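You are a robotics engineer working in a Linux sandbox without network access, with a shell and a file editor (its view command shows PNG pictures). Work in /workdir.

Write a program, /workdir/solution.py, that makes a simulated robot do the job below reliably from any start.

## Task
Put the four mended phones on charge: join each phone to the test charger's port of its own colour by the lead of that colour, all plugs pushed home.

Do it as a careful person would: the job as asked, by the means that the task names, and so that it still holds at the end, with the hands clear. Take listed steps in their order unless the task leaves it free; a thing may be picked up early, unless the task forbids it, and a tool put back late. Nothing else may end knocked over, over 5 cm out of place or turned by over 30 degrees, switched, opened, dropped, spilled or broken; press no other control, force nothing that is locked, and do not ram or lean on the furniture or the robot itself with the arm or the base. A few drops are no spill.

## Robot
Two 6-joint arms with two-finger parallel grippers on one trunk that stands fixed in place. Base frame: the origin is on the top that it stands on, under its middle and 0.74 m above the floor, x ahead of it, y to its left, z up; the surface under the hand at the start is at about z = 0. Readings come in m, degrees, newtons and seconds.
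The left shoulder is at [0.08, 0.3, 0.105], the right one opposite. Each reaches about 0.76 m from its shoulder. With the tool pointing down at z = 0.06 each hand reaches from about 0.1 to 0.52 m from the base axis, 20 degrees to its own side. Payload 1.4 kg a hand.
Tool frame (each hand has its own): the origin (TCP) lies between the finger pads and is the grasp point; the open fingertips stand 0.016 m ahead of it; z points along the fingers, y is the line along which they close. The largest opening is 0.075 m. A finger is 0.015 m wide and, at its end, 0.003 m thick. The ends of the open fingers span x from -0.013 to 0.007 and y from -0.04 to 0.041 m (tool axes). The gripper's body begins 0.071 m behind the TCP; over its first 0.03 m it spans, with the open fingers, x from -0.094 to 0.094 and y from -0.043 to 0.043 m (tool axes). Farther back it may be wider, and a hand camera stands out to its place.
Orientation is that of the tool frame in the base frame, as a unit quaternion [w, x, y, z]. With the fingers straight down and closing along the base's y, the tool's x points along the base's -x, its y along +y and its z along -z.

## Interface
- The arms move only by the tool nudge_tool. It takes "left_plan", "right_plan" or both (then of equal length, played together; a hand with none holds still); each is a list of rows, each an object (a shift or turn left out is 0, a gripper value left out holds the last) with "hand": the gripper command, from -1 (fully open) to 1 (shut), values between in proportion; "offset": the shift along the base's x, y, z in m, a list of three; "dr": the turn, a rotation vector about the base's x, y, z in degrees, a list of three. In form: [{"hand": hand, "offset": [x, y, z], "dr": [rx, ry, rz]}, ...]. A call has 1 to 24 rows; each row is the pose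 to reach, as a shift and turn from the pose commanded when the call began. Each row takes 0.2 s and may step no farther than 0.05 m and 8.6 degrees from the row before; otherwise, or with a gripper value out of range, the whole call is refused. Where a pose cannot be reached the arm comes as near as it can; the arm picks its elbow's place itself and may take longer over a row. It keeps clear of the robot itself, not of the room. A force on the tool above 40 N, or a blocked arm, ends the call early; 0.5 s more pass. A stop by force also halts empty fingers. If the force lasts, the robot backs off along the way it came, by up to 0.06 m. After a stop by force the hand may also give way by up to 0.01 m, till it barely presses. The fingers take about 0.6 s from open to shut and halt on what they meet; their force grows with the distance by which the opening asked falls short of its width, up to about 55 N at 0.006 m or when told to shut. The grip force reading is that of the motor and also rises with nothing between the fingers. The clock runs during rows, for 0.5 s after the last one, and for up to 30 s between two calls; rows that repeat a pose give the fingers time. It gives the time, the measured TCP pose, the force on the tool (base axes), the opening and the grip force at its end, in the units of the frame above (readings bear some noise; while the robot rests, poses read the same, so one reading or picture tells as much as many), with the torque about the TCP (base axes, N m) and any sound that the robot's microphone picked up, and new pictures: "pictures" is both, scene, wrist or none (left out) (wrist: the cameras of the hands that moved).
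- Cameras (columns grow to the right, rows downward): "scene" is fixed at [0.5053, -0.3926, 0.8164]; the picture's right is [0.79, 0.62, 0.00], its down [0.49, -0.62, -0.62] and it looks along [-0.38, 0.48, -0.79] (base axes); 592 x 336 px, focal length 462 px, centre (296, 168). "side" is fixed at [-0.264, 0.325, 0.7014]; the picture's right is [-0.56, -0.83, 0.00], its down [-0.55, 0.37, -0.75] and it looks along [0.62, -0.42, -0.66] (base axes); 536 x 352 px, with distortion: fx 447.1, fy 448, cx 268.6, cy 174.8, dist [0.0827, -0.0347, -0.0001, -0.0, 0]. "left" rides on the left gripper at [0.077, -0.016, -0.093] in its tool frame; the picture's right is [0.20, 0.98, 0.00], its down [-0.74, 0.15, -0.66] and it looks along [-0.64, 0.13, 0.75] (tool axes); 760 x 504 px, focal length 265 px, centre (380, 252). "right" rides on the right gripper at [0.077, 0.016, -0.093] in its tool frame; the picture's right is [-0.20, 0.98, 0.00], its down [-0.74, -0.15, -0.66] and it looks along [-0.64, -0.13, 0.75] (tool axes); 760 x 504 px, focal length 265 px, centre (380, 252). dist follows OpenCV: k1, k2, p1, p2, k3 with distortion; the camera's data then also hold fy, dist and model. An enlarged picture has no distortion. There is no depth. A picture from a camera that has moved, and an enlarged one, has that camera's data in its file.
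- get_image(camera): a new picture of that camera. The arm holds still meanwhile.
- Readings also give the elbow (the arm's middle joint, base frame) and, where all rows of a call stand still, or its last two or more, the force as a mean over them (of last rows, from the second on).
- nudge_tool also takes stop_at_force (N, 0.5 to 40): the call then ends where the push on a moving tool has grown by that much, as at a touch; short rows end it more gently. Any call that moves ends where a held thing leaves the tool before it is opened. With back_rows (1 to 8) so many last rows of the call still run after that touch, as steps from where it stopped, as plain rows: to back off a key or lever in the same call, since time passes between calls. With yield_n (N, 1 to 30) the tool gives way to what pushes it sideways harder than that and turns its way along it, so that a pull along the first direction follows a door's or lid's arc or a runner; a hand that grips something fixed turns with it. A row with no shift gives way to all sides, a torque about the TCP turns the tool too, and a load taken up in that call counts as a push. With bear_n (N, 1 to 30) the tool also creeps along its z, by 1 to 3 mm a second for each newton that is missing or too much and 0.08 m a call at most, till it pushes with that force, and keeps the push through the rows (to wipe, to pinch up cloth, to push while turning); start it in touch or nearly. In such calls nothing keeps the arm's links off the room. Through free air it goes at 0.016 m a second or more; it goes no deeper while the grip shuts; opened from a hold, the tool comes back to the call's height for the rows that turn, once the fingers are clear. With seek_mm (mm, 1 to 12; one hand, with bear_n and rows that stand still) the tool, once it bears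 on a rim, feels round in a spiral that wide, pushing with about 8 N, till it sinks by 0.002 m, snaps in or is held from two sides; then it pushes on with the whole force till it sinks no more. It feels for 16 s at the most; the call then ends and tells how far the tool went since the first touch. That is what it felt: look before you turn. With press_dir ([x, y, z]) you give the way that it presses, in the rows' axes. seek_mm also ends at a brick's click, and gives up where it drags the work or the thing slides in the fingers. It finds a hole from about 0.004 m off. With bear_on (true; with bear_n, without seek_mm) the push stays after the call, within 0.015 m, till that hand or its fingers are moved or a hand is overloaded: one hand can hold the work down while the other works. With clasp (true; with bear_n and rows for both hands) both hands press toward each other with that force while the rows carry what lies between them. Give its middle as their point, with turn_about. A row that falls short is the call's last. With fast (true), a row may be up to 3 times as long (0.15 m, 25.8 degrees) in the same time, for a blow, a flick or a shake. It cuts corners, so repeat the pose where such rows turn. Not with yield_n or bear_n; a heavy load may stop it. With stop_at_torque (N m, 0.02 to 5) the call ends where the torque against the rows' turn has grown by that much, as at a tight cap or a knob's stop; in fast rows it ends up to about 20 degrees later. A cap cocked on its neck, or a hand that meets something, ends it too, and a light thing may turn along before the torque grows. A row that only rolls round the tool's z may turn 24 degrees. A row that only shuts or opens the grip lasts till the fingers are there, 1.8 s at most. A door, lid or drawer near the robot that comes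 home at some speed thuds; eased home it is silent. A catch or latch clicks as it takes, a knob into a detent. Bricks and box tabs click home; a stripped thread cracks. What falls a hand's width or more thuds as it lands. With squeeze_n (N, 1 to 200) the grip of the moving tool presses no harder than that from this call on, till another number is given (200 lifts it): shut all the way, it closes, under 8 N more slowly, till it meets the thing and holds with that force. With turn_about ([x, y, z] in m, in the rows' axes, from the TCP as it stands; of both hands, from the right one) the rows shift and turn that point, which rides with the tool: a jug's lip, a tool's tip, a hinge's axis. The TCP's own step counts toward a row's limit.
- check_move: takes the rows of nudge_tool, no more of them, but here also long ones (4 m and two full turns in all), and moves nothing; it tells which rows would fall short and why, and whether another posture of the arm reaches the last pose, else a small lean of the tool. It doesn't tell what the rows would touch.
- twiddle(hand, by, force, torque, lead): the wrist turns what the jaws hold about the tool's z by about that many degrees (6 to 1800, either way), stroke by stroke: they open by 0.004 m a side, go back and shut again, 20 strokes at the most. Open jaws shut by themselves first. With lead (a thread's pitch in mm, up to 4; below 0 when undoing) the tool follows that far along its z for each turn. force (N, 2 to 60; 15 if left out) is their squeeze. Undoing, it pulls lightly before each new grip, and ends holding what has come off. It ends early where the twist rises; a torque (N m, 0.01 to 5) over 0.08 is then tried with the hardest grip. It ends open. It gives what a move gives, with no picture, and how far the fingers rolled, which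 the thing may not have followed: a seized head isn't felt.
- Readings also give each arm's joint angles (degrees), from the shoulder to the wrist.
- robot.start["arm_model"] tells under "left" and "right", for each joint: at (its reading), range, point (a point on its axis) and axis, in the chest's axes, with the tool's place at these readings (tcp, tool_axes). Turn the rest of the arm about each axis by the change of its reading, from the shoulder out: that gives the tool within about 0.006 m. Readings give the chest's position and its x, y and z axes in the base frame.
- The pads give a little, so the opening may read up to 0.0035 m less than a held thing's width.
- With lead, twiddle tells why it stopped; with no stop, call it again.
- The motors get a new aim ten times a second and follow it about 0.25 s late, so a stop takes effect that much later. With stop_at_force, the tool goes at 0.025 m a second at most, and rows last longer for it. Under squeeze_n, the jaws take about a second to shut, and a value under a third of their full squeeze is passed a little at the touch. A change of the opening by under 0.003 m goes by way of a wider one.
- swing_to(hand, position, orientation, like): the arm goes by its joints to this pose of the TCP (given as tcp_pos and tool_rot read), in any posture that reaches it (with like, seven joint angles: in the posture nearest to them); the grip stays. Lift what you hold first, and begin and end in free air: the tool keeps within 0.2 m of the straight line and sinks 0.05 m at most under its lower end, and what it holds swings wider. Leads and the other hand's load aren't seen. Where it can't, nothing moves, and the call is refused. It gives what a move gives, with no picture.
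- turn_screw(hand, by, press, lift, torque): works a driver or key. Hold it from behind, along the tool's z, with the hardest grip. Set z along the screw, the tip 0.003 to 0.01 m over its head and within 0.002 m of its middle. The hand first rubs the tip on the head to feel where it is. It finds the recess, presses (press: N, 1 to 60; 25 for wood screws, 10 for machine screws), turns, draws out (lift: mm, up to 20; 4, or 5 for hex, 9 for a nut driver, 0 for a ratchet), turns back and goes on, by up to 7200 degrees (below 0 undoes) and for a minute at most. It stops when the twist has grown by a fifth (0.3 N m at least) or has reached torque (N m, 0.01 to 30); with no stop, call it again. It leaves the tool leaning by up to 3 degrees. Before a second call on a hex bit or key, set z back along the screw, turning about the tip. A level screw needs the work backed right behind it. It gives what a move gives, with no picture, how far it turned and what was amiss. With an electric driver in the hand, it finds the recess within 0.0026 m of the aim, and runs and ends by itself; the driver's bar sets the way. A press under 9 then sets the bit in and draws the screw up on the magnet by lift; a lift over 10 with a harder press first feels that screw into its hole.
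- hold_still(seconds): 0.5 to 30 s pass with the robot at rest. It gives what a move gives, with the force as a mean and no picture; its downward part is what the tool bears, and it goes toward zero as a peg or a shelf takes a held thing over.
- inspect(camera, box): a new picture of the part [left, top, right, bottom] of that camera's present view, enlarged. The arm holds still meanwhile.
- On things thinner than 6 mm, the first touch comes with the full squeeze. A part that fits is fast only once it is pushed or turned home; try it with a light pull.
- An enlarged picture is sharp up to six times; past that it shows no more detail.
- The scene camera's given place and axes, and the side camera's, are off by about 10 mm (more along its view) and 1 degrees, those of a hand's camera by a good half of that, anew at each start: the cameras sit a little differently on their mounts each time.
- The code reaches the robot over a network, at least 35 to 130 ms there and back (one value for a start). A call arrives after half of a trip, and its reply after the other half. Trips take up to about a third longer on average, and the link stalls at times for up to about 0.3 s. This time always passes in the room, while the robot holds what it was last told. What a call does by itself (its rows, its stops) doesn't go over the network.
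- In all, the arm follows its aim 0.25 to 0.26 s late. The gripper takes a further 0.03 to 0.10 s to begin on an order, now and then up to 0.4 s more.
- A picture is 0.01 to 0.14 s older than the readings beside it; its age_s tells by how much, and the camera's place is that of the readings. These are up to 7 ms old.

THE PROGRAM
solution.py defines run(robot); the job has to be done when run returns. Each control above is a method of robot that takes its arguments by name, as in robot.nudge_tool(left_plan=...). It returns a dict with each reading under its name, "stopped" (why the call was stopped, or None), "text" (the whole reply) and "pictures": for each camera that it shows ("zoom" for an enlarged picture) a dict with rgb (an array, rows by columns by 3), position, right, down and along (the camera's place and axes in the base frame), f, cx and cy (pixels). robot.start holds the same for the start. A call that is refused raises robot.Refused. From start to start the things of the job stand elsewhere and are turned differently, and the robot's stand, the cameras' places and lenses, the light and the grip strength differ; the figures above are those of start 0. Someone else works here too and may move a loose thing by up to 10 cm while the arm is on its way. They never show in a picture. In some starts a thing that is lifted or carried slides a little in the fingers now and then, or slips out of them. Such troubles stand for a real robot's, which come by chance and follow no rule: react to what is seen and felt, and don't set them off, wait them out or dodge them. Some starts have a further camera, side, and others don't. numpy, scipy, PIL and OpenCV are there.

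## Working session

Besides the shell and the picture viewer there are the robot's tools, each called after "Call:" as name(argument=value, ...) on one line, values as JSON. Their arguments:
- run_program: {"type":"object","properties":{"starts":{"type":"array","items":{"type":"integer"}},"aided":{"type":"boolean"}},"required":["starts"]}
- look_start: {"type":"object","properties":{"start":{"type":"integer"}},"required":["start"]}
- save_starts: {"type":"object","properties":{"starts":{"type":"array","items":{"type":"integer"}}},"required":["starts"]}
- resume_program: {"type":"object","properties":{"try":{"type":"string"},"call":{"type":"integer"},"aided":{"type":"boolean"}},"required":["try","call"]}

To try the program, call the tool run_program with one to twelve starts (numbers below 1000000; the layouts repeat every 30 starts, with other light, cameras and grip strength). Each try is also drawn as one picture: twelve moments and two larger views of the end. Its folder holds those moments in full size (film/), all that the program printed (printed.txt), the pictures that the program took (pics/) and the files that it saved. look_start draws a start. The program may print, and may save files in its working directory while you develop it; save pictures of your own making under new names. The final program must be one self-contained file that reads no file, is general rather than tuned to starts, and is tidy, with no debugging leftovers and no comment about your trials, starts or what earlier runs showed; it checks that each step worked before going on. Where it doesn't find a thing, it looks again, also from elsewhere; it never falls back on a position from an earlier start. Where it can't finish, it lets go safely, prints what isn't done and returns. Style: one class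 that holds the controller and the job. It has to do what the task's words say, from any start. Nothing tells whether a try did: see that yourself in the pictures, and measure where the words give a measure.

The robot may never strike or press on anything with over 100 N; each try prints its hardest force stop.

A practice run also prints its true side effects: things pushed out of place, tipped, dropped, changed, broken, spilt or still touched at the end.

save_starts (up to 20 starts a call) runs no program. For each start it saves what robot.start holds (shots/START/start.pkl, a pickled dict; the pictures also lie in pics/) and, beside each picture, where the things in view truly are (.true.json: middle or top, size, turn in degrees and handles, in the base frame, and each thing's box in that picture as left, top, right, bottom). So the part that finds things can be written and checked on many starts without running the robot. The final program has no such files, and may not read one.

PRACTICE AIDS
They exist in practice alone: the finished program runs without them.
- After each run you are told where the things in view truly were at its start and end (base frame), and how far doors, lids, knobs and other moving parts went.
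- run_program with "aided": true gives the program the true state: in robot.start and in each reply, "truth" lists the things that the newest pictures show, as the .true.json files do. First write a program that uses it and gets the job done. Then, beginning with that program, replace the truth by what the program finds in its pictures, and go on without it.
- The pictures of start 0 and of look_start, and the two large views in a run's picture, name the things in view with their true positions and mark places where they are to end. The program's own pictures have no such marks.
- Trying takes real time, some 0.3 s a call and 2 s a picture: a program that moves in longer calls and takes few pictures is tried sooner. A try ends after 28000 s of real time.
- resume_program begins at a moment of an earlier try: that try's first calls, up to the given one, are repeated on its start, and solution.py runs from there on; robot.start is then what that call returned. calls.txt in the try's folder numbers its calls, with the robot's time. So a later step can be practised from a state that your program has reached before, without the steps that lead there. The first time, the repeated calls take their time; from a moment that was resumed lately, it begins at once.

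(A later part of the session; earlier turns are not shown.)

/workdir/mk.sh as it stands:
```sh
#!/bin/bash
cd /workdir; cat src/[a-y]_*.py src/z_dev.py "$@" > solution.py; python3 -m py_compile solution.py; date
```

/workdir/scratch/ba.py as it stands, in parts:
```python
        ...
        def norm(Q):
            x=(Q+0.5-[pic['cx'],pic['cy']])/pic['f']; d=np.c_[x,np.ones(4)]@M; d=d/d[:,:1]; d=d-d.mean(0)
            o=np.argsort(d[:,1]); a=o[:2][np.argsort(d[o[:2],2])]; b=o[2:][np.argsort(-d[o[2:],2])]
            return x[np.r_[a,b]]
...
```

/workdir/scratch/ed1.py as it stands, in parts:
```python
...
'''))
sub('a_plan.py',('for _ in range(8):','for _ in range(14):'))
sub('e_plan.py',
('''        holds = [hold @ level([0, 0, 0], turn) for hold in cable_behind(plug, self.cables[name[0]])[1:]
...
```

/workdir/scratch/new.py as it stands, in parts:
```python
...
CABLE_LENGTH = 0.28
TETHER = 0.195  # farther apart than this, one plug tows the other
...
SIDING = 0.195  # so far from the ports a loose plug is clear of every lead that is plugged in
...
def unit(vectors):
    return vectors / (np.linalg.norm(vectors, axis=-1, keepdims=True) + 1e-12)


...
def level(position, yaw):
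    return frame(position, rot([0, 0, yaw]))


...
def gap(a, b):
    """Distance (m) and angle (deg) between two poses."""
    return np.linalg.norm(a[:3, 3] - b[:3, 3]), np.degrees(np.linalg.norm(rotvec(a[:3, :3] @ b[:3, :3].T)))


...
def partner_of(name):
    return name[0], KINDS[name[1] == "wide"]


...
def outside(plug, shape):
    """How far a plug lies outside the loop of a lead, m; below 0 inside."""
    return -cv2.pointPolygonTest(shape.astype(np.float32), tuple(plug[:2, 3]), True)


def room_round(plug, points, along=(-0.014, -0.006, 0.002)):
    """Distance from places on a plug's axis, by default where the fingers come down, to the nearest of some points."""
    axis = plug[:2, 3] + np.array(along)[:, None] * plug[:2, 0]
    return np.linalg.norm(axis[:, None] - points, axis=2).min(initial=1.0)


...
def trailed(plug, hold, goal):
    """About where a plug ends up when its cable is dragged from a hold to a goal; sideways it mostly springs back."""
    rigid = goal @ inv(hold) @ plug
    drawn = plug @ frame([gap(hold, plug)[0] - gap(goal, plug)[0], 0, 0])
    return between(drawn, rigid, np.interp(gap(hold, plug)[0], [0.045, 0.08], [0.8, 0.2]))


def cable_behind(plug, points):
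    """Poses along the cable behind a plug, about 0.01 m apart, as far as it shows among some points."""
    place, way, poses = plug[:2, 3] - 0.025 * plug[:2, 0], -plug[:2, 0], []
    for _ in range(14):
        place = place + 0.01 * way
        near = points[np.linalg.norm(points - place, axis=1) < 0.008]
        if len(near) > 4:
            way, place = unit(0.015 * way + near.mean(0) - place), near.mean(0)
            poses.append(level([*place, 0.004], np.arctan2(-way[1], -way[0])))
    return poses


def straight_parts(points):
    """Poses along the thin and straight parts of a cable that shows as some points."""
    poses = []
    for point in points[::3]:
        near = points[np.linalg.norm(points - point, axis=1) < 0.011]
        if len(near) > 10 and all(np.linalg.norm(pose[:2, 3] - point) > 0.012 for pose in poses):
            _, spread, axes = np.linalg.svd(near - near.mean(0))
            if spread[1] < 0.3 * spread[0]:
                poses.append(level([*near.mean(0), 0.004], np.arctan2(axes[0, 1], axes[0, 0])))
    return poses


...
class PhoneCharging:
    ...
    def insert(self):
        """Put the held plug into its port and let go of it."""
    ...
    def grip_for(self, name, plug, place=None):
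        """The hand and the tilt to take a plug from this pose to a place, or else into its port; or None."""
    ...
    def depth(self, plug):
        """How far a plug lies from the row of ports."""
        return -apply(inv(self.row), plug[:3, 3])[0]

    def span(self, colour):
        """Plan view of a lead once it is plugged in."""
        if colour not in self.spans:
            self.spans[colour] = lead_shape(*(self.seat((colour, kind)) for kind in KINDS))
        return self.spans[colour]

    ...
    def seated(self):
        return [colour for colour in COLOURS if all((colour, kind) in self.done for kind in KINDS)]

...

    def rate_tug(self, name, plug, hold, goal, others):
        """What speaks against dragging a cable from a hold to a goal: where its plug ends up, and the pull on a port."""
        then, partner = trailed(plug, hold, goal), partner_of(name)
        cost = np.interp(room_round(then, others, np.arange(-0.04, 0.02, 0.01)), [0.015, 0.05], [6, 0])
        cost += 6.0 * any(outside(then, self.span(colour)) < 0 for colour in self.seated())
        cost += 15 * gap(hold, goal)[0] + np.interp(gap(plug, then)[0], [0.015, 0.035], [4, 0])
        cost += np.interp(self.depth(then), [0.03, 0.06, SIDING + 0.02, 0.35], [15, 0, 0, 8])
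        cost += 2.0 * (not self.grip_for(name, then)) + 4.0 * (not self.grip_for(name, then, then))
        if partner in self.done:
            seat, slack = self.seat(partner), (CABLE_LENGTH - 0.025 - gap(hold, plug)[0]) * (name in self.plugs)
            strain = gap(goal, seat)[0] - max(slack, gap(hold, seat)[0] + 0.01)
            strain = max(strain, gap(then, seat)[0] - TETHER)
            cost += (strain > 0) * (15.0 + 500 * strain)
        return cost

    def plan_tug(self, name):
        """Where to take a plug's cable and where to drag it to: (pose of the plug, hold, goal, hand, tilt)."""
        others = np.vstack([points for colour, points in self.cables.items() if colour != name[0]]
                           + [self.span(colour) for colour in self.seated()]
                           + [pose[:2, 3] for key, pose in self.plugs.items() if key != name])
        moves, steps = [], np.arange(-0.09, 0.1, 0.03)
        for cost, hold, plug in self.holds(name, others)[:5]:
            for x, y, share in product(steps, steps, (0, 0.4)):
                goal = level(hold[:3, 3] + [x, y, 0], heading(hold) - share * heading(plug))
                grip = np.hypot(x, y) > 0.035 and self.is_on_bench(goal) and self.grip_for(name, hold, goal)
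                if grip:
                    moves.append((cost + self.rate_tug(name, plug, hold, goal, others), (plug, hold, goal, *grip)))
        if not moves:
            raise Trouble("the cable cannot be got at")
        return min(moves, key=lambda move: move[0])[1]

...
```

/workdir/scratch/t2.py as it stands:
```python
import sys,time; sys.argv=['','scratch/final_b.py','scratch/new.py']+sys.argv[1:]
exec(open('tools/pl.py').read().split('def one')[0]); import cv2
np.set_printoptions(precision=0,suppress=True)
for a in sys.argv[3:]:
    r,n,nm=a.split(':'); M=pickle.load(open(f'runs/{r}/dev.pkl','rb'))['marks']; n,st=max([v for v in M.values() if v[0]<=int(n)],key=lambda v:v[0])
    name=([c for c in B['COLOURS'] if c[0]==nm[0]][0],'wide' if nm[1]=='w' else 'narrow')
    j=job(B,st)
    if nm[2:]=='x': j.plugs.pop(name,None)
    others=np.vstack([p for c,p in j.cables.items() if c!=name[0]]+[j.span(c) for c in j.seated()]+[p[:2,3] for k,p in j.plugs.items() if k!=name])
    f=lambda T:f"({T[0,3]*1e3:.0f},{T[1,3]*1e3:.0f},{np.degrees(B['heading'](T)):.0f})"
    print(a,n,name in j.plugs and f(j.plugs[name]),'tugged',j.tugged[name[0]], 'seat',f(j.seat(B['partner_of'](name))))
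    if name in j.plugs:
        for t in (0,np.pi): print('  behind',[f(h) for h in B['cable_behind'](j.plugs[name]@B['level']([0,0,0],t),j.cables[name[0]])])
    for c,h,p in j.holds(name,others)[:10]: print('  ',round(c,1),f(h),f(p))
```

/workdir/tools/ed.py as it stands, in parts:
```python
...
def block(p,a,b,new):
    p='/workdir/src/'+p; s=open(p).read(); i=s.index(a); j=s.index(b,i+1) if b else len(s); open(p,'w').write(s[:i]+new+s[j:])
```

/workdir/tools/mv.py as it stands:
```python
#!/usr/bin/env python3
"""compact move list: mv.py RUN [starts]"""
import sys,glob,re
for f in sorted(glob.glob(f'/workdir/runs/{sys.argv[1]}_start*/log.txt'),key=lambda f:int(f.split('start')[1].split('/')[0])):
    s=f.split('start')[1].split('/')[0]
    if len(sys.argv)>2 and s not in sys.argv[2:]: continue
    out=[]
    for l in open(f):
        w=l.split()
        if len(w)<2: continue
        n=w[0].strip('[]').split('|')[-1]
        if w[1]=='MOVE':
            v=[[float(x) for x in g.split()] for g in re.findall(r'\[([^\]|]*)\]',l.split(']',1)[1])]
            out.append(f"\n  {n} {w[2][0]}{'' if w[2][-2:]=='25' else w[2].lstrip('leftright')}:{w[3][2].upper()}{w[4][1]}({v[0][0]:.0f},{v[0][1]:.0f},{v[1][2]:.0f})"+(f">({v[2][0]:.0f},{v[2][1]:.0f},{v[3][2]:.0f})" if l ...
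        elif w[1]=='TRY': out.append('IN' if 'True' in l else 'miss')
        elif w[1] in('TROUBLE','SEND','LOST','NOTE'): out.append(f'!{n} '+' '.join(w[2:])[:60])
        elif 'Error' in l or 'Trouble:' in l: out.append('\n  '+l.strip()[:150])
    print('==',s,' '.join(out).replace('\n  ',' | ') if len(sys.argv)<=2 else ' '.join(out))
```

```bash
cd /workdir; cat > scratch/p1.py <<'E'
import sys; sys.path.insert(0,'tools'); from ed import *
block('a_plan.py','def cable_behind','def straight_parts','''def cable_behind(plug, points):
    """Poses along the cable behind a plug, about 0.01 m apart, as far as it shows among some points."""
    place, way, poses, hidden = plug[:2, 3] - 0.025 * plug[:2, 0], -plug[:2, 0], [], 0
    for _ in range(14):
        place = place + 0.01 * way
        near = points[np.linalg.norm(points - place, axis=1) < min(0.008 + 0.003 * hidden, 0.017)]
        if len(near) > 4:
            way, place = unit((0.015 + 0.01 * hidden) * way + near.mean(0) - place), near.mean(0)
            poses.append(level([*place, 0.004], np.arctan2(-way[1], -way[0])))
        hidden = (hidden + 1) * (len(near) <= 4)
    return poses


''')
block('e_plan.py','    def rate_tug','    def plan_tug','''    def rate_tug(self, name, plug, hold, goal, others):
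        """What speaks against dragging a cable from a hold to a goal: where its plug ends up and the pull on a port."""
        then, partner = trailed(plug, hold, goal), partner_of(name)
        cost = np.interp(room_round(then, others, np.arange(-0.04, 0.02, 0.01)), [0.015, 0.05], [6, 0])
        cost += sum(np.interp(outside(then, self.span(colour)), [-0.04, 0.02], [12, 0]) for colour in self.seated())
        cost += 15 * gap(hold, goal)[0] + np.interp(gap(plug, then)[0], [0.015, 0.035], [4, 0])
        cost += np.interp(self.depth(then), [0.0, 0.07, SIDING + 0.02, 0.35], [40, 0, 0, 8])
        cost += 2.0 * (not self.grip_for(name, then)) + 4.0 * (not self.grip_for(name, then, then))
        if partner in self.done:
            seat, slack = self.seat(partner), (CABLE_LENGTH - gap(hold, plug)[0]) * (name in self.plugs)
            strain = gap(goal, seat)[0] - max(slack, gap(hold, seat)[0] + 0.01)
            strain = max(strain, gap(then, seat)[0] - TETHER)
            cost += (strain > 0) * (15.0 + 500 * strain)
        return cost

''')
E
python3 scratch/p1.py; python3 fin.py scratch/new.py; python3 scratch/t2.py 043_start215:321:rn; python3 scratch/t1.py 043_start215:233:yn 043_start215:321:rn 043_start215:336:rn 043_start215:336:rnx 043_start212:480:rnx 043_start222:278:gn 043_start222:297:gn 043_start266:286:gw
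```

```text
1834 lines
043_start215:321:rn 321 (383,73,-45) tugged [] seat (416,71,1)
  behind ['(346,96,-23)', '(337,102,-27)', '(328,106,-27)', '(319,111,-27)', '(310,114,-23)', '(300,117,-19)', '(291,119,-14)', '(283,118,-1)', '(274,115,12)', '(268,110,27)', '(263,103,44)', '(260,96,58)', '(259,88,75)']
  behind []
   5.9 (283,118,179) (383,73,-45)
   5.9 (268,110,-153) (383,73,-45)
   6.6 (263,103,-136) (383,73,-45)
   8.1 (300,117,-19) (383,73,-45)
   10.3 (260,96,-122) (383,73,-45)
   12.6 (263,103,44) (383,73,-45)
   12.6 (283,118,-1) (383,73,-45)
   12.8 (291,119,-14) (383,73,-45)
   12.9 (268,110,27) (383,73,-45)
   12.9 (274,115,12) (383,73,-45)
```

View /workdir/scratch/a.png

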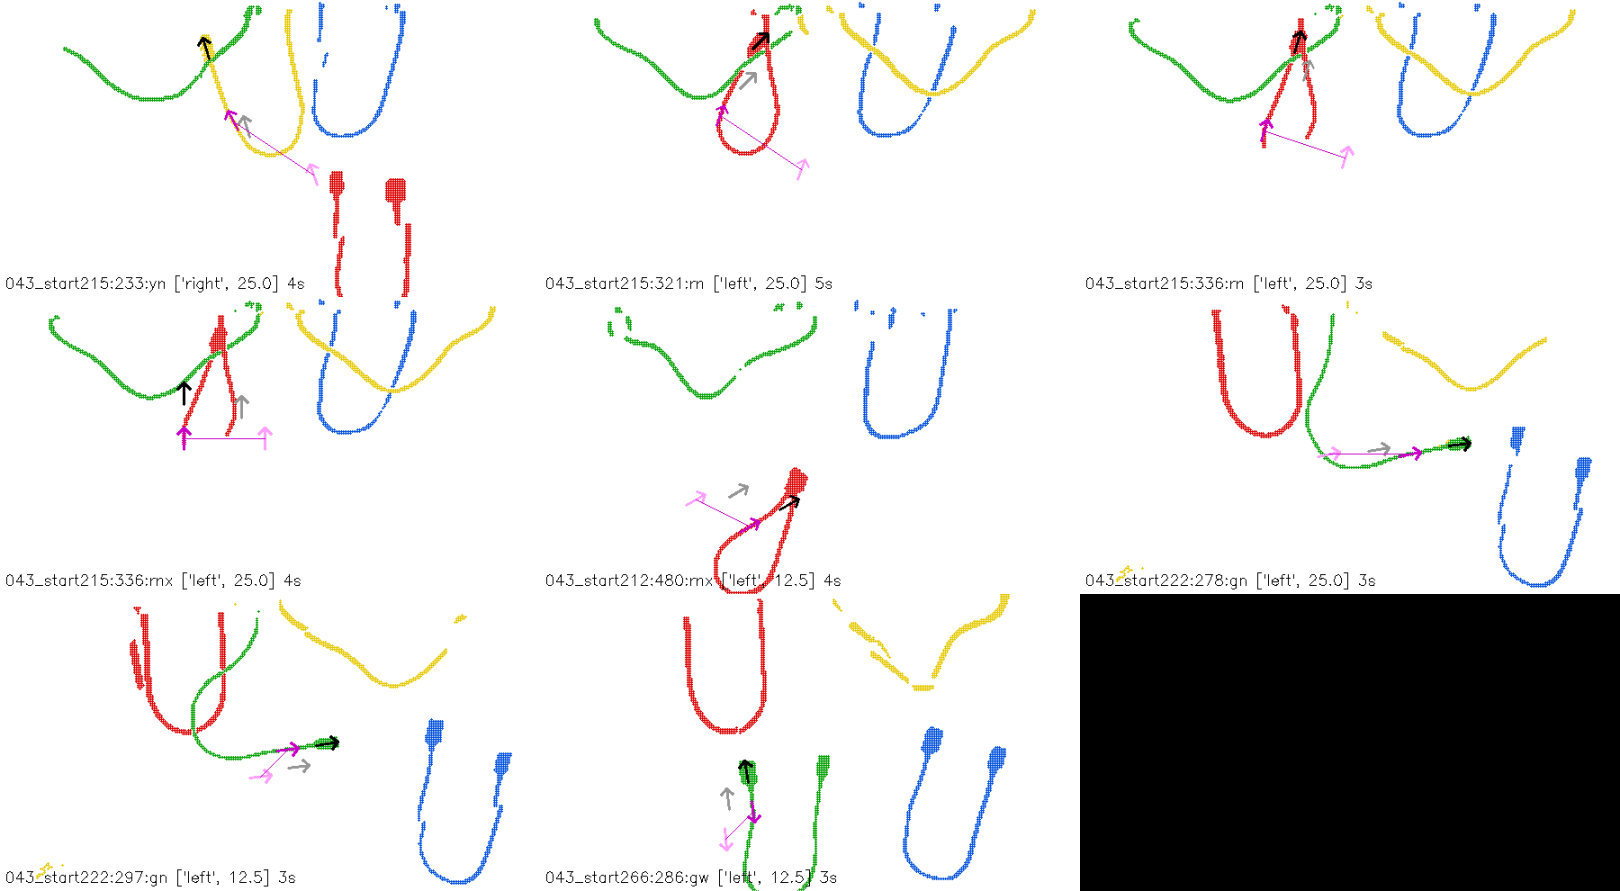

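```bash
cd /workdir; python3 - <<'E'
import sys; sys.path.insert(0,'tools'); from ed import *
sub('e_plan.py',("(CABLE_LENGTH - gap(hold, plug)[0]) * (name in self.plugs)","(CABLE_LENGTH - 0.01 - gap(hold, plug)[0]) * (name in self.plugs)"))
E
python3 fin.py scratch/new.py; cat scratch/e12.py; ./mk.sh scratch/e12.py; cp -r src scratch/old/src_044
```

```text
1834 lines
def experiment(job):
    if RESUME: job.survey=lambda: None
    else:
        survey=job.survey
        def s(): survey(); del job.survey; job.mark('survey')
        job.survey=s
    job.run(); job.__dict__.pop('survey',None); job.mark('end')
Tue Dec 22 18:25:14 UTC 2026
```

Call:
run_program(starts=[212,215,242,245,272,275,250,296])

```text
start 212: the program ran to its end; ended at 757 s after 371 calls; force stops 0; side effects: none; picture: runs/044_start212/film.png
truly, at the start (base frame, m): green lead middle [0.324, -0.101, 0.007]; wide green plug middle [0.394, -0.041, 0.004], turned -71.0 degrees; narrow green plug middle [0.417, -0.109, 0.004], turned -71.0 degrees; red lead middle [0.286, 0.2, 0.004]; wide red plug middle [0.377, 0.184, 0.005], turned -77.0 degrees; narrow red plug middle [0.363, 0.256, 0.004], turned -76.0 degrees; blue lead middle [0.231, -0.11, 0.002]; wide blue plug middle [0.311, -0.06, 0.004], turned -81.0 degrees; narrow blue plug middle [0.323, -0.131, 0.004], turned -81.0 degrees; yellow lead middle [0.265, 0.12, 0.004]; wide yellow plug middle [0.322, 0.041, 0.004], turned -124.0 degrees; narrow yellow plug middle [0.355, 0.106, 0.004], turned -120.0 degrees; large camera middle [0.415, -0.359, 0.016], turned -86.0 degrees; small camera middle [0.339, -0.359, 0.016], turned -90.0 degrees; green phone middle [0.509, 0.225, 0.031], turned -90.0 degrees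; logic board middle [0.415, -0.415, 0.015], turned -86.0 degrees
truly, at the end (base frame, m): green lead middle [0.361, 0.129, 0.024]; wide green plug middle [0.423, 0.028, 0.031], turned -90.0 degrees; narrow green plug middle [0.423, 0.225, 0.031], turned -90.0 degrees; red lead middle [0.338, 0.101, 0.019]; wide red plug middle [0.423, 0.064, 0.031], turned -90.0 degrees; narrow red plug middle [0.423, 0.137, 0.031], turned -90.0 degrees; blue lead middle [0.338, -0.083, 0.016]; wide blue plug middle [0.423, -0.044, 0.031], turned -90.0 degrees; narrow blue plug middle [0.423, -0.117, 0.031], turned -90.0 degrees; yellow lead middle [0.364, -0.119, 0.023]; wide yellow plug middle [0.423, -0.008, 0.031], turned -90.0 degrees; narrow yellow plug middle [0.423, -0.205, 0.031], turned -90.0 degrees; small camera middle [0.339, -0.359, 0.016], turned -90.0 degrees; large camera middle [0.415, -0.359, 0.016], turned -86.0 degrees; selfie camera middle [0.349, -0.415, 0.015], turned -85.0 degrees; logic board middle [0.415, -0.415, 0.015], turned -86.0 degrees
All four phones are on charge.

start 215: the program ran to its end; ended at 948 s after 467 calls; force stops 0; side effects: none; picture: runs/044_start215/film.png
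truly, at the start (base frame, m): green lead middle [0.319, -0.069, 0.002]; wide green plug middle [0.393, -0.011, 0.004], turned -74.0 degrees; narrow green plug middle [0.413, -0.08, 0.004], turned -74.0 degrees; red lead middle [0.328, 0.189, 0.002]; wide red plug middle [0.411, 0.144, 0.004], turned -95.0 degrees; narrow red plug middle [0.418, 0.216, 0.004], turned -95.0 degrees; blue lead middle [0.285, -0.284, 0.002]; wide blue plug middle [0.335, -0.207, 0.004], turned -52.0 degrees; narrow blue plug middle [0.379, -0.264, 0.004], turned -52.0 degrees; yellow lead middle [0.26, 0.059, 0.002]; wide yellow plug middle [0.353, 0.074, 0.004], turned -59.0 degrees; narrow yellow plug middle [0.316, 0.135, 0.004], turned -59.0 degrees; large camera middle [0.415, -0.359, 0.016], turned -86.0 degrees; small camera middle [0.339, -0.359, 0.016], turned -90.0 degrees; green phone middle [0.509, 0.225, 0.031], turned -90.0 degrees; logic board middle [0.415, -0.415, 0.015], turned -86.0 degrees
truly, at the end (base frame, m): green lead middle [0.359, 0.128, 0.023]; wide green plug middle [0.423, 0.028, 0.031], turned -90.0 degrees; narrow green plug middle [0.423, 0.225, 0.031], turned -90.0 degrees; red lead middle [0.337, 0.099, 0.022]; wide red plug middle [0.423, 0.064, 0.031], turned -90.0 degrees; narrow red plug middle [0.423, 0.137, 0.031], turned -90.0 degrees; blue lead middle [0.338, -0.074, 0.016]; wide blue plug middle [0.423, -0.044, 0.031], turned -90.0 degrees; narrow blue plug middle [0.423, -0.117, 0.031], turned -90.0 degrees; yellow lead middle [0.36, -0.114, 0.031]; wide yellow plug middle [0.423, -0.008, 0.031], turned -90.0 degrees; narrow yellow plug middle [0.423, -0.205, 0.031], turned -90.0 degrees; small camera middle [0.339, -0.359, 0.016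], turned -90.0 degrees; large camera middle [0.415, -0.359, 0.016], turned -86.0 degrees; selfie camera middle [0.349, -0.415, 0.015], turned -85.0 degrees; logic board middle [0.415, -0.415, 0.015], turned -86.0 degrees
All four phones are on charge.

start 242: the program ran to its end; ended at 757 s after 384 calls; force stops 0; side effects: none; picture: runs/044_start242/film.png
truly, at the start (base frame, m): green lead middle [0.324, -0.101, 0.007]; wide green plug middle [0.394, -0.041, 0.004], turned -71.0 degrees; narrow green plug middle [0.417, -0.109, 0.004], turned -71.0 degrees; red lead middle [0.286, 0.2, 0.004]; wide red plug middle [0.377, 0.184, 0.005], turned -77.0 degrees; narrow red plug middle [0.363, 0.256, 0.004], turned -76.0 degrees; blue lead middle [0.231, -0.11, 0.002]; wide blue plug middle [0.311, -0.06, 0.004], turned -81.0 degrees; narrow blue plug middle [0.323, -0.131, 0.004], turned -81.0 degrees; yellow lead middle [0.265, 0.12, 0.004]; wide yellow plug middle [0.322, 0.041, 0.004], turned -124.0 degrees; narrow yellow plug middle [0.355, 0.106, 0.004], turned -120.0 degrees; large camera middle [0.415, -0.359, 0.016], turned -86.0 degrees; small camera middle [0.339, -0.359, 0.016], turned -90.0 degrees; green phone middle [0.509, 0.225, 0.031], turned -90.0 degrees; logic board middle [0.415, -0.415, 0.015], turned -86.0 degrees
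truly, at the end (base frame, m): green lead middle [0.361, 0.129, 0.024]; wide green plug middle [0.423, 0.028, 0.031], turned -90.0 degrees; narrow green plug middle [0.423, 0.225, 0.031], turned -90.0 degrees; red lead middle [0.339, 0.093, 0.017]; wide red plug middle [0.423, 0.064, 0.031], turned -90.0 degrees; narrow red plug middle [0.423, 0.137, 0.031], turned -90.0 degrees; blue lead middle [0.338, -0.084, 0.016]; wide blue plug middle [0.423, -0.044, 0.031], turned -90.0 degrees; narrow blue plug middle [0.423, -0.117, 0.031], turned -90.0 degrees; yellow lead middle [0.357, -0.11, 0.026]; wide yellow plug middle [0.423, -0.008, 0.031], turned -90.0 degrees; narrow yellow plug middle [0.423, -0.205, 0.031], turned -90.0 degrees; small camera middle [0.339, -0.359, 0.016], turned -90.0 degrees; large camera middle [0.415, -0.359, 0.016], turned -86.0 degrees; selfie camera middle [0.349, -0.415, 0.015], turned -85.0 degrees; camera bezel middle [0.257, -0.359, 0.015], turned -90.0 degrees
All four phones are on charge.

start 245: the program ran to its end; ended at 1242 s after 626 calls; force stops 0; side effects: none; picture: runs/044_start245/film.png
truly, at the start (base frame, m): green lead middle [0.319, -0.069, 0.002]; wide green plug middle [0.393, -0.011, 0.004], turned -74.0 degrees; narrow green plug middle [0.413, -0.08, 0.004], turned -74.0 degrees; red lead middle [0.328, 0.189, 0.002]; wide red plug middle [0.411, 0.144, 0.004], turned -95.0 degrees; narrow red plug middle [0.418, 0.216, 0.004], turned -95.0 degrees; blue lead middle [0.285, -0.284, 0.002]; wide blue plug middle [0.335, -0.207, 0.004], turned -52.0 degrees; narrow blue plug middle [0.379, -0.264, 0.004], turned -52.0 degrees; yellow lead middle [0.26, 0.059, 0.002]; wide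 yellow plug middle [0.353, 0.074, 0.004], turned -59.0 degrees; narrow yellow plug middle [0.316, 0.135, 0.004], turned -59.0 degrees; large camera middle [0.415, -0.359, 0.016], turned -86.0 degrees; small camera middle [0.339, -0.359, 0.016], turned -90.0 degrees; green phone middle [0.509, 0.225, 0.031], turned -90.0 degrees; logic board middle [0.415, -0.415, 0.015], turned -86.0 degrees
truly, at the end (base frame, m): green lead middle [0.36, 0.128, 0.024]; wide green plug middle [0.423, 0.028, 0.03], turned -90.0 degrees; narrow green plug middle [0.423, 0.225, 0.031], turned -90.0 degrees; red lead middle [0.336, 0.08, 0.01]; wide red plug middle [0.423, 0.064, 0.03], turned -90.0 degrees; narrow red plug middle [0.396, 0.039, 0.004], turned -140.0 degrees; blue lead middle [0.338, -0.074, 0.015]; wide blue plug middle [0.423, -0.044, 0.031], turned -90.0 degrees; narrow blue plug middle [0.423, -0.117, 0.031], turned -90.0 degrees; yellow lead middle [0.36, -0.118, 0.025]; wide yellow plug middle [0.423, -0.008, 0.032], turned -88.0 degrees; narrow yellow plug middle [0.423, -0.205, 0.031], turned -90.0 degrees; small camera middle [0.339, -0.359, 0.016], turned -90.0 degrees; large camera middle [0.415, -0.359, 0.016], turned -86.0 degrees; selfie camera middle [0.349, -0.415, 0.015], turned -85.0 degrees; logic board middle [0.415, -0.415, 0.015], turned -86.0 degrees
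Not plugged in: narrow red.

start 272: the program ran to its end; ended at 693 s after 341 calls; force stops 0; side effects: none; picture: runs/044_start272/film.png
truly, at the start (base frame, m): green lead middle [0.324, -0.101, 0.007]; wide green plug middle [0.394, -0.041, 0.004], turned -71.0 degrees; narrow green plug middle [0.417, -0.109, 0.004], turned -71.0 degrees; red lead middle [0.286, 0.2, 0.004]; wide red plug middle [0.377, 0.184, 0.005], turned -77.0 degrees; narrow red plug middle [0.363, 0.256, 0.004], turned -76.0 degrees; blue lead middle [0.231, -0.11, 0.002]; wide blue plug middle [0.311, -0.06, 0.004], turned -81.0 degrees; narrow blue plug middle [0.323, -0.131, 0.004], turned -81.0 degrees; yellow lead middle [0.265, 0.12, 0.004]; wide yellow plug middle [0.322, 0.041, 0.004], turned -124.0 degrees; narrow yellow plug middle [0.355, 0.106, 0.004], turned -120.0 degrees; large camera middle [0.415, -0.359, 0.016], turned -86.0 degrees; small camera middle [0.339, -0.359, 0.016], turned -90.0 degrees; green phone middle [0.509, 0.225, 0.031], turned -90.0 degrees; logic board middle [0.415, -0.415, 0.015], turned -86.0 degrees
truly, at the end (base frame, m): green lead middle [0.361, 0.13, 0.024]; wide green plug middle [0.423, 0.028, 0.031], turned -90.0 degrees; narrow green plug middle [0.423, 0.225, 0.031], turned -90.0 degrees; red lead middle [0.338, 0.101, 0.019]; wide red plug middle [0.423, 0.064, 0.031], turned -90.0 degrees; narrow red plug middle [0.423, 0.137, 0.031], turned -90.0 degrees; blue lead middle [0.338, -0.082, 0.016]; wide blue plug middle [0.423, -0.044, 0.031], turned -90.0 degrees; narrow blue plug middle [0.423, -0.117, 0.031], turned -90.0 degrees; yellow lead middle [0.367, -0.12, 0.023]; wide yellow plug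 middle [0.423, -0.008, 0.031], turned -90.0 degrees; narrow yellow plug middle [0.423, -0.205, 0.031], turned -90.0 degrees; small camera middle [0.339, -0.359, 0.016], turned -90.0 degrees; large camera middle [0.415, -0.359, 0.016], turned -86.0 degrees; selfie camera middle [0.349, -0.415, 0.015], turned -85.0 degrees; camera bezel middle [0.257, -0.359, 0.015], turned -90.0 degrees
All four phones are on charge.

start 275: the program ran to its end; ended at 1519 s after 772 calls; force stops 0; side effects: none; picture: runs/044_start275/film.png
truly, at the start (base frame, m): green lead middle [0.319, -0.069, 0.002]; wide green plug middle [0.393, -0.011, 0.004], turned -74.0 degrees; narrow green plug middle [0.413, -0.08, 0.004], turned -74.0 degrees; red lead middle [0.328, 0.189, 0.002]; wide red plug middle [0.411, 0.144, 0.004], turned -95.0 degrees; narrow red plug middle [0.418, 0.216, 0.004], turned -95.0 degrees; blue lead middle [0.285, -0.284, 0.002]; wide blue plug middle [0.335, -0.207, 0.004], turned -52.0 degrees; narrow blue plug middle [0.379, -0.264, 0.004], turned -52.0 degrees; yellow lead middle [0.26, 0.059, 0.002]; wide yellow plug middle [0.353, 0.074, 0.004], turned -59.0 degrees; narrow yellow plug middle [0.316, 0.135, 0.004], turned -59.0 degrees; large camera middle [0.415, -0.359, 0.016], turned -86.0 degrees; small camera middle [0.339, -0.359, 0.016], turned -90.0 degrees; green phone middle [0.509, 0.225, 0.031], turned -90.0 degrees; logic board middle [0.415, -0.415, 0.015], turned -86.0 degrees
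truly, at the end (base frame, m): green lead middle [0.37, 0.123, 0.022]; wide green plug middle [0.423, 0.028, 0.031], turned -91.0 degrees; narrow green plug middle [0.423, 0.225, 0.031], turned -90.0 degrees; red lead middle [0.339, 0.102, 0.018]; wide red plug middle [0.423, 0.064, 0.031], turned -90.0 degrees; narrow red plug middle [0.423, 0.137, 0.031], turned -90.0 degrees; blue lead middle [0.388, -0.032, 0.045]; wide blue plug middle [0.423, -0.044, 0.031], turned -90.0 degrees; narrow blue plug middle [0.423, -0.117, 0.031], turned -87.0 degrees; yellow lead middle [0.371, -0.111, 0.02]; wide yellow plug middle [0.423, -0.008, 0.031], turned -90.0 degrees; narrow yellow plug middle [0.423, -0.204, 0.031], turned -90.0 degrees; small camera middle [0.339, -0.359, 0.016], turned -90.0 degrees; large camera middle [0.415, -0.359, 0.016], turned -86.0 degrees; selfie camera middle [0.349, -0.415, 0.015], turned -85.0 degrees; camera bezel middle [0.257, -0.359, 0.015], turned -90.0 degrees
All four phones are on charge.

start 250: the program ran to its end; ended at 677 s after 332 calls; force stops 0; side effects: none; picture: runs/044_start250/film.png
truly, at the start (base frame, m): green lead middle [0.257, -0.038, 0.004]; wide green plug middle [0.342, -0.051, 0.004], turned -124.0 degrees; narrow green plug middle [0.324, -0.108, 0.004], turned -116.0 degrees; red lead middle [0.23, 0.187, 0.002]; wide red plug middle [0.324, 0.182, 0.004], turned -70.0 degrees; narrow red plug middle [0.299, 0.249, 0.004], turned -70.0 degrees; blue lead middle [0.285, -0.163, 0.002]; wide blue plug middle [0.379, -0.159, 0.004], turned -110.0 degrees; narrow blue plug middle [0.355, -0.226, 0.004], turned -110.0 degrees; yellow lead middle [0.301, 0.03, 0.004];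 wide yellow plug middle [0.386, 0.0, 0.005], turned -87.0 degrees; narrow yellow plug middle [0.389, 0.07, 0.004], turned -86.0 degrees; large camera middle [0.415, -0.359, 0.016], turned -86.0 degrees; small camera middle [0.339, -0.359, 0.016], turned -90.0 degrees; green phone middle [0.509, 0.225, 0.031], turned -90.0 degrees; logic board middle [0.415, -0.415, 0.015], turned -86.0 degrees
truly, at the end (base frame, m): green lead middle [0.357, 0.131, 0.025]; wide green plug middle [0.423, 0.028, 0.031], turned -90.0 degrees; narrow green plug middle [0.423, 0.225, 0.031], turned -90.0 degrees; red lead middle [0.339, 0.103, 0.016]; wide red plug middle [0.423, 0.064, 0.031], turned -90.0 degrees; narrow red plug middle [0.423, 0.137, 0.031], turned -90.0 degrees; blue lead middle [0.337, -0.078, 0.022]; wide blue plug middle [0.423, -0.044, 0.031], turned -90.0 degrees; narrow blue plug middle [0.423, -0.117, 0.031], turned -90.0 degrees; yellow lead middle [0.361, -0.108, 0.023]; wide yellow plug middle [0.423, -0.008, 0.031], turned -90.0 degrees; narrow yellow plug middle [0.423, -0.205, 0.031], turned -90.0 degrees; large camera middle [0.415, -0.359, 0.016], turned -86.0 degrees; small camera middle [0.339, -0.359, 0.016], turned -90.0 degrees; logic board middle [0.415, -0.415, 0.015], turned -86.0 degrees; selfie camera middle [0.349, -0.415, 0.015], turned -85.0 degrees
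All four phones are on charge.

start 296: the program ran to its end; ended at 853 s after 424 calls; force stops 0; side effects: none; picture: runs/044_start296/film.png
truly, at the start (base frame, m): green lead middle [0.272, -0.011, 0.004]; wide green plug middle [0.366, -0.011, 0.005], turned -112.0 degrees; narrow green plug middle [0.338, -0.078, 0.004], turned -112.0 degrees; red lead middle [0.232, 0.235, 0.002]; wide red plug middle [0.318, 0.195, 0.004], turned -92.0 degrees; narrow red plug middle [0.32, 0.267, 0.004], turned -92.0 degrees; blue lead middle [0.178, -0.126, 0.002]; wide blue plug middle [0.273, -0.118, 0.004], turned -108.0 degrees; narrow blue plug middle [0.251, -0.187, 0.004], turned -108.0 degrees; yellow lead middle [0.277, 0.051, 0.003]; wide yellow plug middle [0.37, 0.064, 0.004], turned -61.0 degrees; narrow yellow plug middle [0.334, 0.125, 0.004], turned -60.0 degrees; large camera middle [0.415, -0.359, 0.016], turned -86.0 degrees; small camera middle [0.339, -0.359, 0.016], turned -90.0 degrees; green phone middle [0.509, 0.225, 0.031], turned -90.0 degrees; logic board middle [0.415, -0.415, 0.015], turned -86.0 degrees
truly, at the end (base frame, m): green lead middle [0.367, 0.141, 0.016]; wide green plug middle [0.423, 0.028, 0.031], turned -90.0 degrees; narrow green plug middle [0.423, 0.225, 0.031], turned -90.0 degrees; red lead middle [0.338, 0.102, 0.019]; wide red plug middle [0.423, 0.064, 0.031], turned -90.0 degrees; narrow red plug middle [0.423, 0.137, 0.031], turned -90.0 degrees; blue lead middle [0.339, -0.072, 0.017]; wide blue plug middle [0.423, -0.044, 0.031], turned -90.0 degrees; narrow blue plug middle [0.423, -0.117, 0.031], turned -90.0 degrees; yellow lead middle [0.362, -0.115, 0.024]; wide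 yellow plug middle [0.423, -0.008, 0.031], turned -90.0 degrees; narrow yellow plug middle [0.423, -0.205, 0.031], turned -90.0 degrees; small camera middle [0.339, -0.359, 0.016], turned -90.0 degrees; large camera middle [0.415, -0.359, 0.016], turned -86.0 degrees; selfie camera middle [0.349, -0.415, 0.015], turned -85.0 degrees; logic board middle [0.415, -0.415, 0.015], turned -86.0 degrees
All four phones are on charge.
```

```bash
cd /workdir; python3 tools/mv.py 044 215 245 275; cat tools/sm.py | head -30; cat tools/ov.py | head -30
```

```text
== 215 
  39 l:Yw(344,80,36)>(233,31,1) 
  57 l:Rw(402,150,-9)>(217,-114,1) 
  74 r12:Rw(220,-119,-27)>(218,-186,1) 
  95 l:Gw(385,-4,18) IN 
  122 l:Gn(397,-60,-9) IN 
  153 r:Bw(334,-198,36) IN 
  174 r:Bn(365,-188,-45) IN 
  197 r:Rn(240,25,36)>(236,-95,1) 
  216 r:Yw(213,-4,-18) !228 the fingers do not get round the plug 
  234 r:Yw(214,-5,-18) IN 
  266 r:Yn(398,47,-9) !268 another lead is between the fingers 
  273 rT:Yn(399,48,-9)>(295,36,-9) 
  285 r:Yn(348,14,-9) miss IN 
  316 r12:Rw(220,-188,-9)>(237,-149,1) 
  329 r:Rn(231,-97,-0)>(235,-59,1) 
  342 r12:Rw(236,-154,-0)>(217,-132,1) 
  355 r:Rn(232,-62,0)>(215,-42,1) 
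  368 r12:Rw(215,-139,-0)>(217,-114,1) 
  381 l:Rn(214,-44,0)>(212,84,1) 
  396 l:Rw(205,-82,-36) IN 
  429 l:Rn(314,197,54) IN
== 245 
  41 l:Yw(344,80,36)>(234,30,2) 
  59 l:Rw(403,150,-9)>(219,-115,2) 
  111 r12:Rw(220,-118,-27)>(241,-186,2) 
  129 l:Gw(386,-4,18) IN 
  155 l:Gn(406,-67,-9) IN 
  182 r:Bw(335,-197,36) IN 
  205 r:Bn(361,-187,-45) IN 
  229 r:Yw(210,-15,-27) IN 
  256 r:Yn(402,21,-27) !258 another lead is between the fingers 
  263 rT:Yn(400,23,-27)>(311,29,-27) 
  279 r:Yn(349,-20,-27) !285 another lead is between the fingers 
  290 lT:Yn(349,-28,-36)>(286,29,-36) 
  303 l:Yn(341,-4,-54)>(235,-6,2) 
  326 r:Yn(323,11,-36) IN 
  351 r:Rn(234,-169,-27)>(238,-78,2) 
  364 r12:Rw(233,-186,-9)>(240,-150,2) 
  377 r:Rn(236,-80,0)>(217,-61,2) 
  390 r12:Rw(229,-152,0)>(219,-115,2) 
  403 r12:Rw(214,-120,9)>(239,-132,2) 
  416 r:Rn(220,-57,0)>(238,-78,2) 
  429 r:Rn(233,-81,0)>(217,-61,2) 
  442 r12:Rw(232,-138,9)>(219,-115,2) 
  455 r12:Rw(215,-119,9)>(239,-132,2) 
  468 l:Rw(233,-135,0) IN 
  492 l:Rn(372,47,-54) !494 another lead is between the fingers 
  497 lT:Rn(378,44,-54)>(299,33,-54) !501 another lead is between the fingers 
  507 l:Rn(383,49,-54) !510 another lead is between the fingers 
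  516 lT:Rn(384,49,-54)>(302,37,-54) !521 another lead is between the fingers 
  527 l:Rn(386,49,-54) !530 another lead is between the fingers 
  536 lT:Rn(386,49,-54)>(304,38,-54) !541 another lead is between the fingers 
  563 lP:Rw(417,71,2) miss 
  574 lP:Gw(417,35,2) miss 
  599 lP:Rw(417,71,2) miss
== 275 
  41 l:Yw(343,80,36)>(234,29,2) 
  59 l:Rw(402,149,-9)>(218,-115,2) 
  79 l:Gw(386,-2,18) IN 
  105 l:Gn(403,-67,-9) IN 
  133 r:Bw(333,-199,36) IN 
  154 r:Bn(360,-189,-45) IN 
  192 r:Rn(235,58,36)>(216,-61,2) !205 the fingers do not get round the plug 
  210 r:Rn(238,56,27)>(216,-61,2) !222 the fingers do not get round the plug 
  227 lT:Rn(238,56,27)>(256,126,27) 
  240 r12:Rw(216,-74,-54)>(237,-97,2) 
  257 r:Rw(239,-99,-18)>(238,-133,2) 
  272 r:Rw(232,-139,-36)>(238,-115,2) 
  287 r12:Rw(235,-121,-27)>(239,-151,2) 
  302 r:Rn(200,23,45)>(237,-79,2) 
  318 l:Yw(191,-9,-72) IN 
  345 r:Yn(400,8,-36) !348 another lead is between the fingers 
  353 rT:Yn(404,3,-36)>(357,11,-36) 
  366 r:Yn(377,10,-9) IN 
  395 r12:Rw(231,-153,9)>(240,-187,2) 
  408 r12:Rw(233,-189,0)>(239,-151,2) 
  421 r12:Rw(235,-154,9)>(218,-133,2) 
  434 r12:Rw(214,-137,0)>(239,-151,2) 
  447 r:Rn(233,-77,-9)>(236,-43,2) 
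  460 r:Rn(231,-46,0)>(237,-79,2) 
  473 r:Rn(231,-82,-0)>(236,-43,2) 
  486 r12:Rw(227,-148,-9)>(238,-115,2) 
  499 l:Rn(231,-45,0)>(232,83,2) 
  513 l:Rw(211,-58,-27) IN 
  542 l:Rn(358,181,27) !545 another lead is between the fingers 
  553 lT:Rn(359,180,27)>(277,121,27) 
  564 l:Rn(304,128,45) !566 another lead is between the fingers 
  569 lT:Rn(305,127,45)>(250,120,45) 
  579 r:Rn(227,143,90)>(232,101,2) 
  596 l:Rn(256,125,36) IN 
  633 lP:Gw(417,34,2) miss 
  661 r:Yw(350,-116,99) miss miss miss IN 
  743 rP:Yw(418,-2,2) miss
#!/usr/bin/env python3
"""sm.py cols scale RUN:n,n,n RUN:n ... : pictures at or before call numbers (upright)"""
exec(open('/workdir/tools/dev.py').read())
ims=[]
for a in sys.argv[3:]:
    r,ns=a.split(':'); D=load(r)
    for n in ns.split(','):
        n=max(p['n'] for p in D['pics'] if p['n']<=int(n))
        p=get(D,n); im=bgr(p,min(1.6,150/p['rgb'].mean()))[::-1,::-1].copy(); cv2.putText(im,f'{r}:{n}',(5,28),0,1,(255,255,255),2); ims.append(im)
save(ims,int(sys.argv[1]),float(sys.argv[2]))
#!/usr/bin/env python3
"""ov.py cols scale RUN:n,n,.. : top views merged from the overlook pictures taken just before each call number"""
import os
exec(open('/workdir/tools/dev.py').read())
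def top(D,pics,sc=int(os.environ.get("SC",1000))):
    st=D['state']; c=np.mean([p[:3,3] for p in st['ports'].values()],0)
    y,x=np.meshgrid(c[1]+0.31-np.arange(int(0.62*sc))/sc, c[0]+0.02-np.arange(int(0.30*sc))/sc)
    P=np.stack([x,y,0*x+0.004],-1); out=np.zeros(x.shape+(3,),np.uint8); best=np.full(x.shape,1e9)
    for p in pics:
        L=apply(inv(p['pose']),P); u=project(p,L); ok=in_picture(p,u)&(L[...,2]>0.02)
        rgb=sample(p['rgb'].astype(np.float32),u); d=np.linalg.norm(P-p['pose'][:3,3],axis=-1)+1e3*(sample(finger_mask(p).astype(np.float32),u)>0.5)
        sel=ok&(d<best); out[sel]=rgb[sel][:,::-1]; best[sel]=d[sel]
    return out
ims=[]
for a in sys.argv[3:]:
    r,ns=a.split(':'); D=load(r)
    for n in ns.split(','):
        pics=[]
        for p in [p for p in D['pics'] if p['n']<=int(n)][::-1]:
            if p['f']<400: pics.append(get(D,p['n']))
            elif pics: break
        im=top(D,pics); cv2.putText(im,f'{r}:{n}',(5,25),0,0.8,(255,255,255),2); ims.append(im)
save(ims,int(sys.argv[1]),float(sys.argv[2]))
```

```bash
cd /workdir; SC=800 python3 tools/ov.py 3 1 044_start245:41,59,111,129,229,256,351,468,492 ; grep -n "PLAN\|costs" runs/044_start245/log.txt | head -24 | cut -c1-170
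```

```text
24:[52|39] PLAN ('green', 'blue', 'yellow', 'red') ['yellow', 'red'] ['yellow', 'red']
25:[52|39]   costs [(np.float64(0.7), ('yellow', 'wide')), (np.float64(4.3), ('red', 'wide'))]
31:[59|41] PLAN ('green', 'blue', 'yellow', 'red') ['yellow', 'red'] ['yellow', 'red']
32:[59|41]   costs [(np.float64(0.7), ('yellow', 'wide')), (np.float64(4.2), ('red', 'wide'))]
49:[91|55] PLAN ('green', 'blue', 'yellow', 'red') ['red'] ['red']
50:[91|55]   costs [(np.float64(5.6), ('red', 'wide'))]
56:[95|57] PLAN ('green', 'blue', 'yellow', 'red') ['red'] ['red']
57:[95|57]   costs [(np.float64(5.6), ('red', 'wide'))]
61:[99|59] PLAN ('green', 'blue', 'yellow', 'red') ['red'] ['red']
62:[99|59]   costs [(np.float64(5.6), ('red', 'wide'))]
85:[136|76] PLAN ('green', 'blue', 'yellow', 'red') [] []
86:[136|76]   costs []
143:[200|109] PLAN ('green', 'blue', 'yellow', 'red') ['red'] ['red']
144:[200|109]   costs [(np.float64(3.6), ('red', 'wide'))]
151:[205|111] PLAN ('green', 'blue', 'yellow', 'red') ['red'] ['red']
152:[205|111]   costs [(np.float64(4.0), ('red', 'wide'))]
176:[239|127] PLAN ('green', 'blue', 'yellow', 'red') [] []
177:[239|127]   costs []
185:[242|129] PLAN ('green', 'blue', 'yellow', 'red') [] []
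186:[242|129]   costs []
214:[292|153] PLAN ('green', 'blue', 'yellow', 'red') [] []
215:[292|153]   costs []
218:[295|155] PLAN ('green', 'blue', 'yellow', 'red') [] []
219:[295|155]   costs []
```

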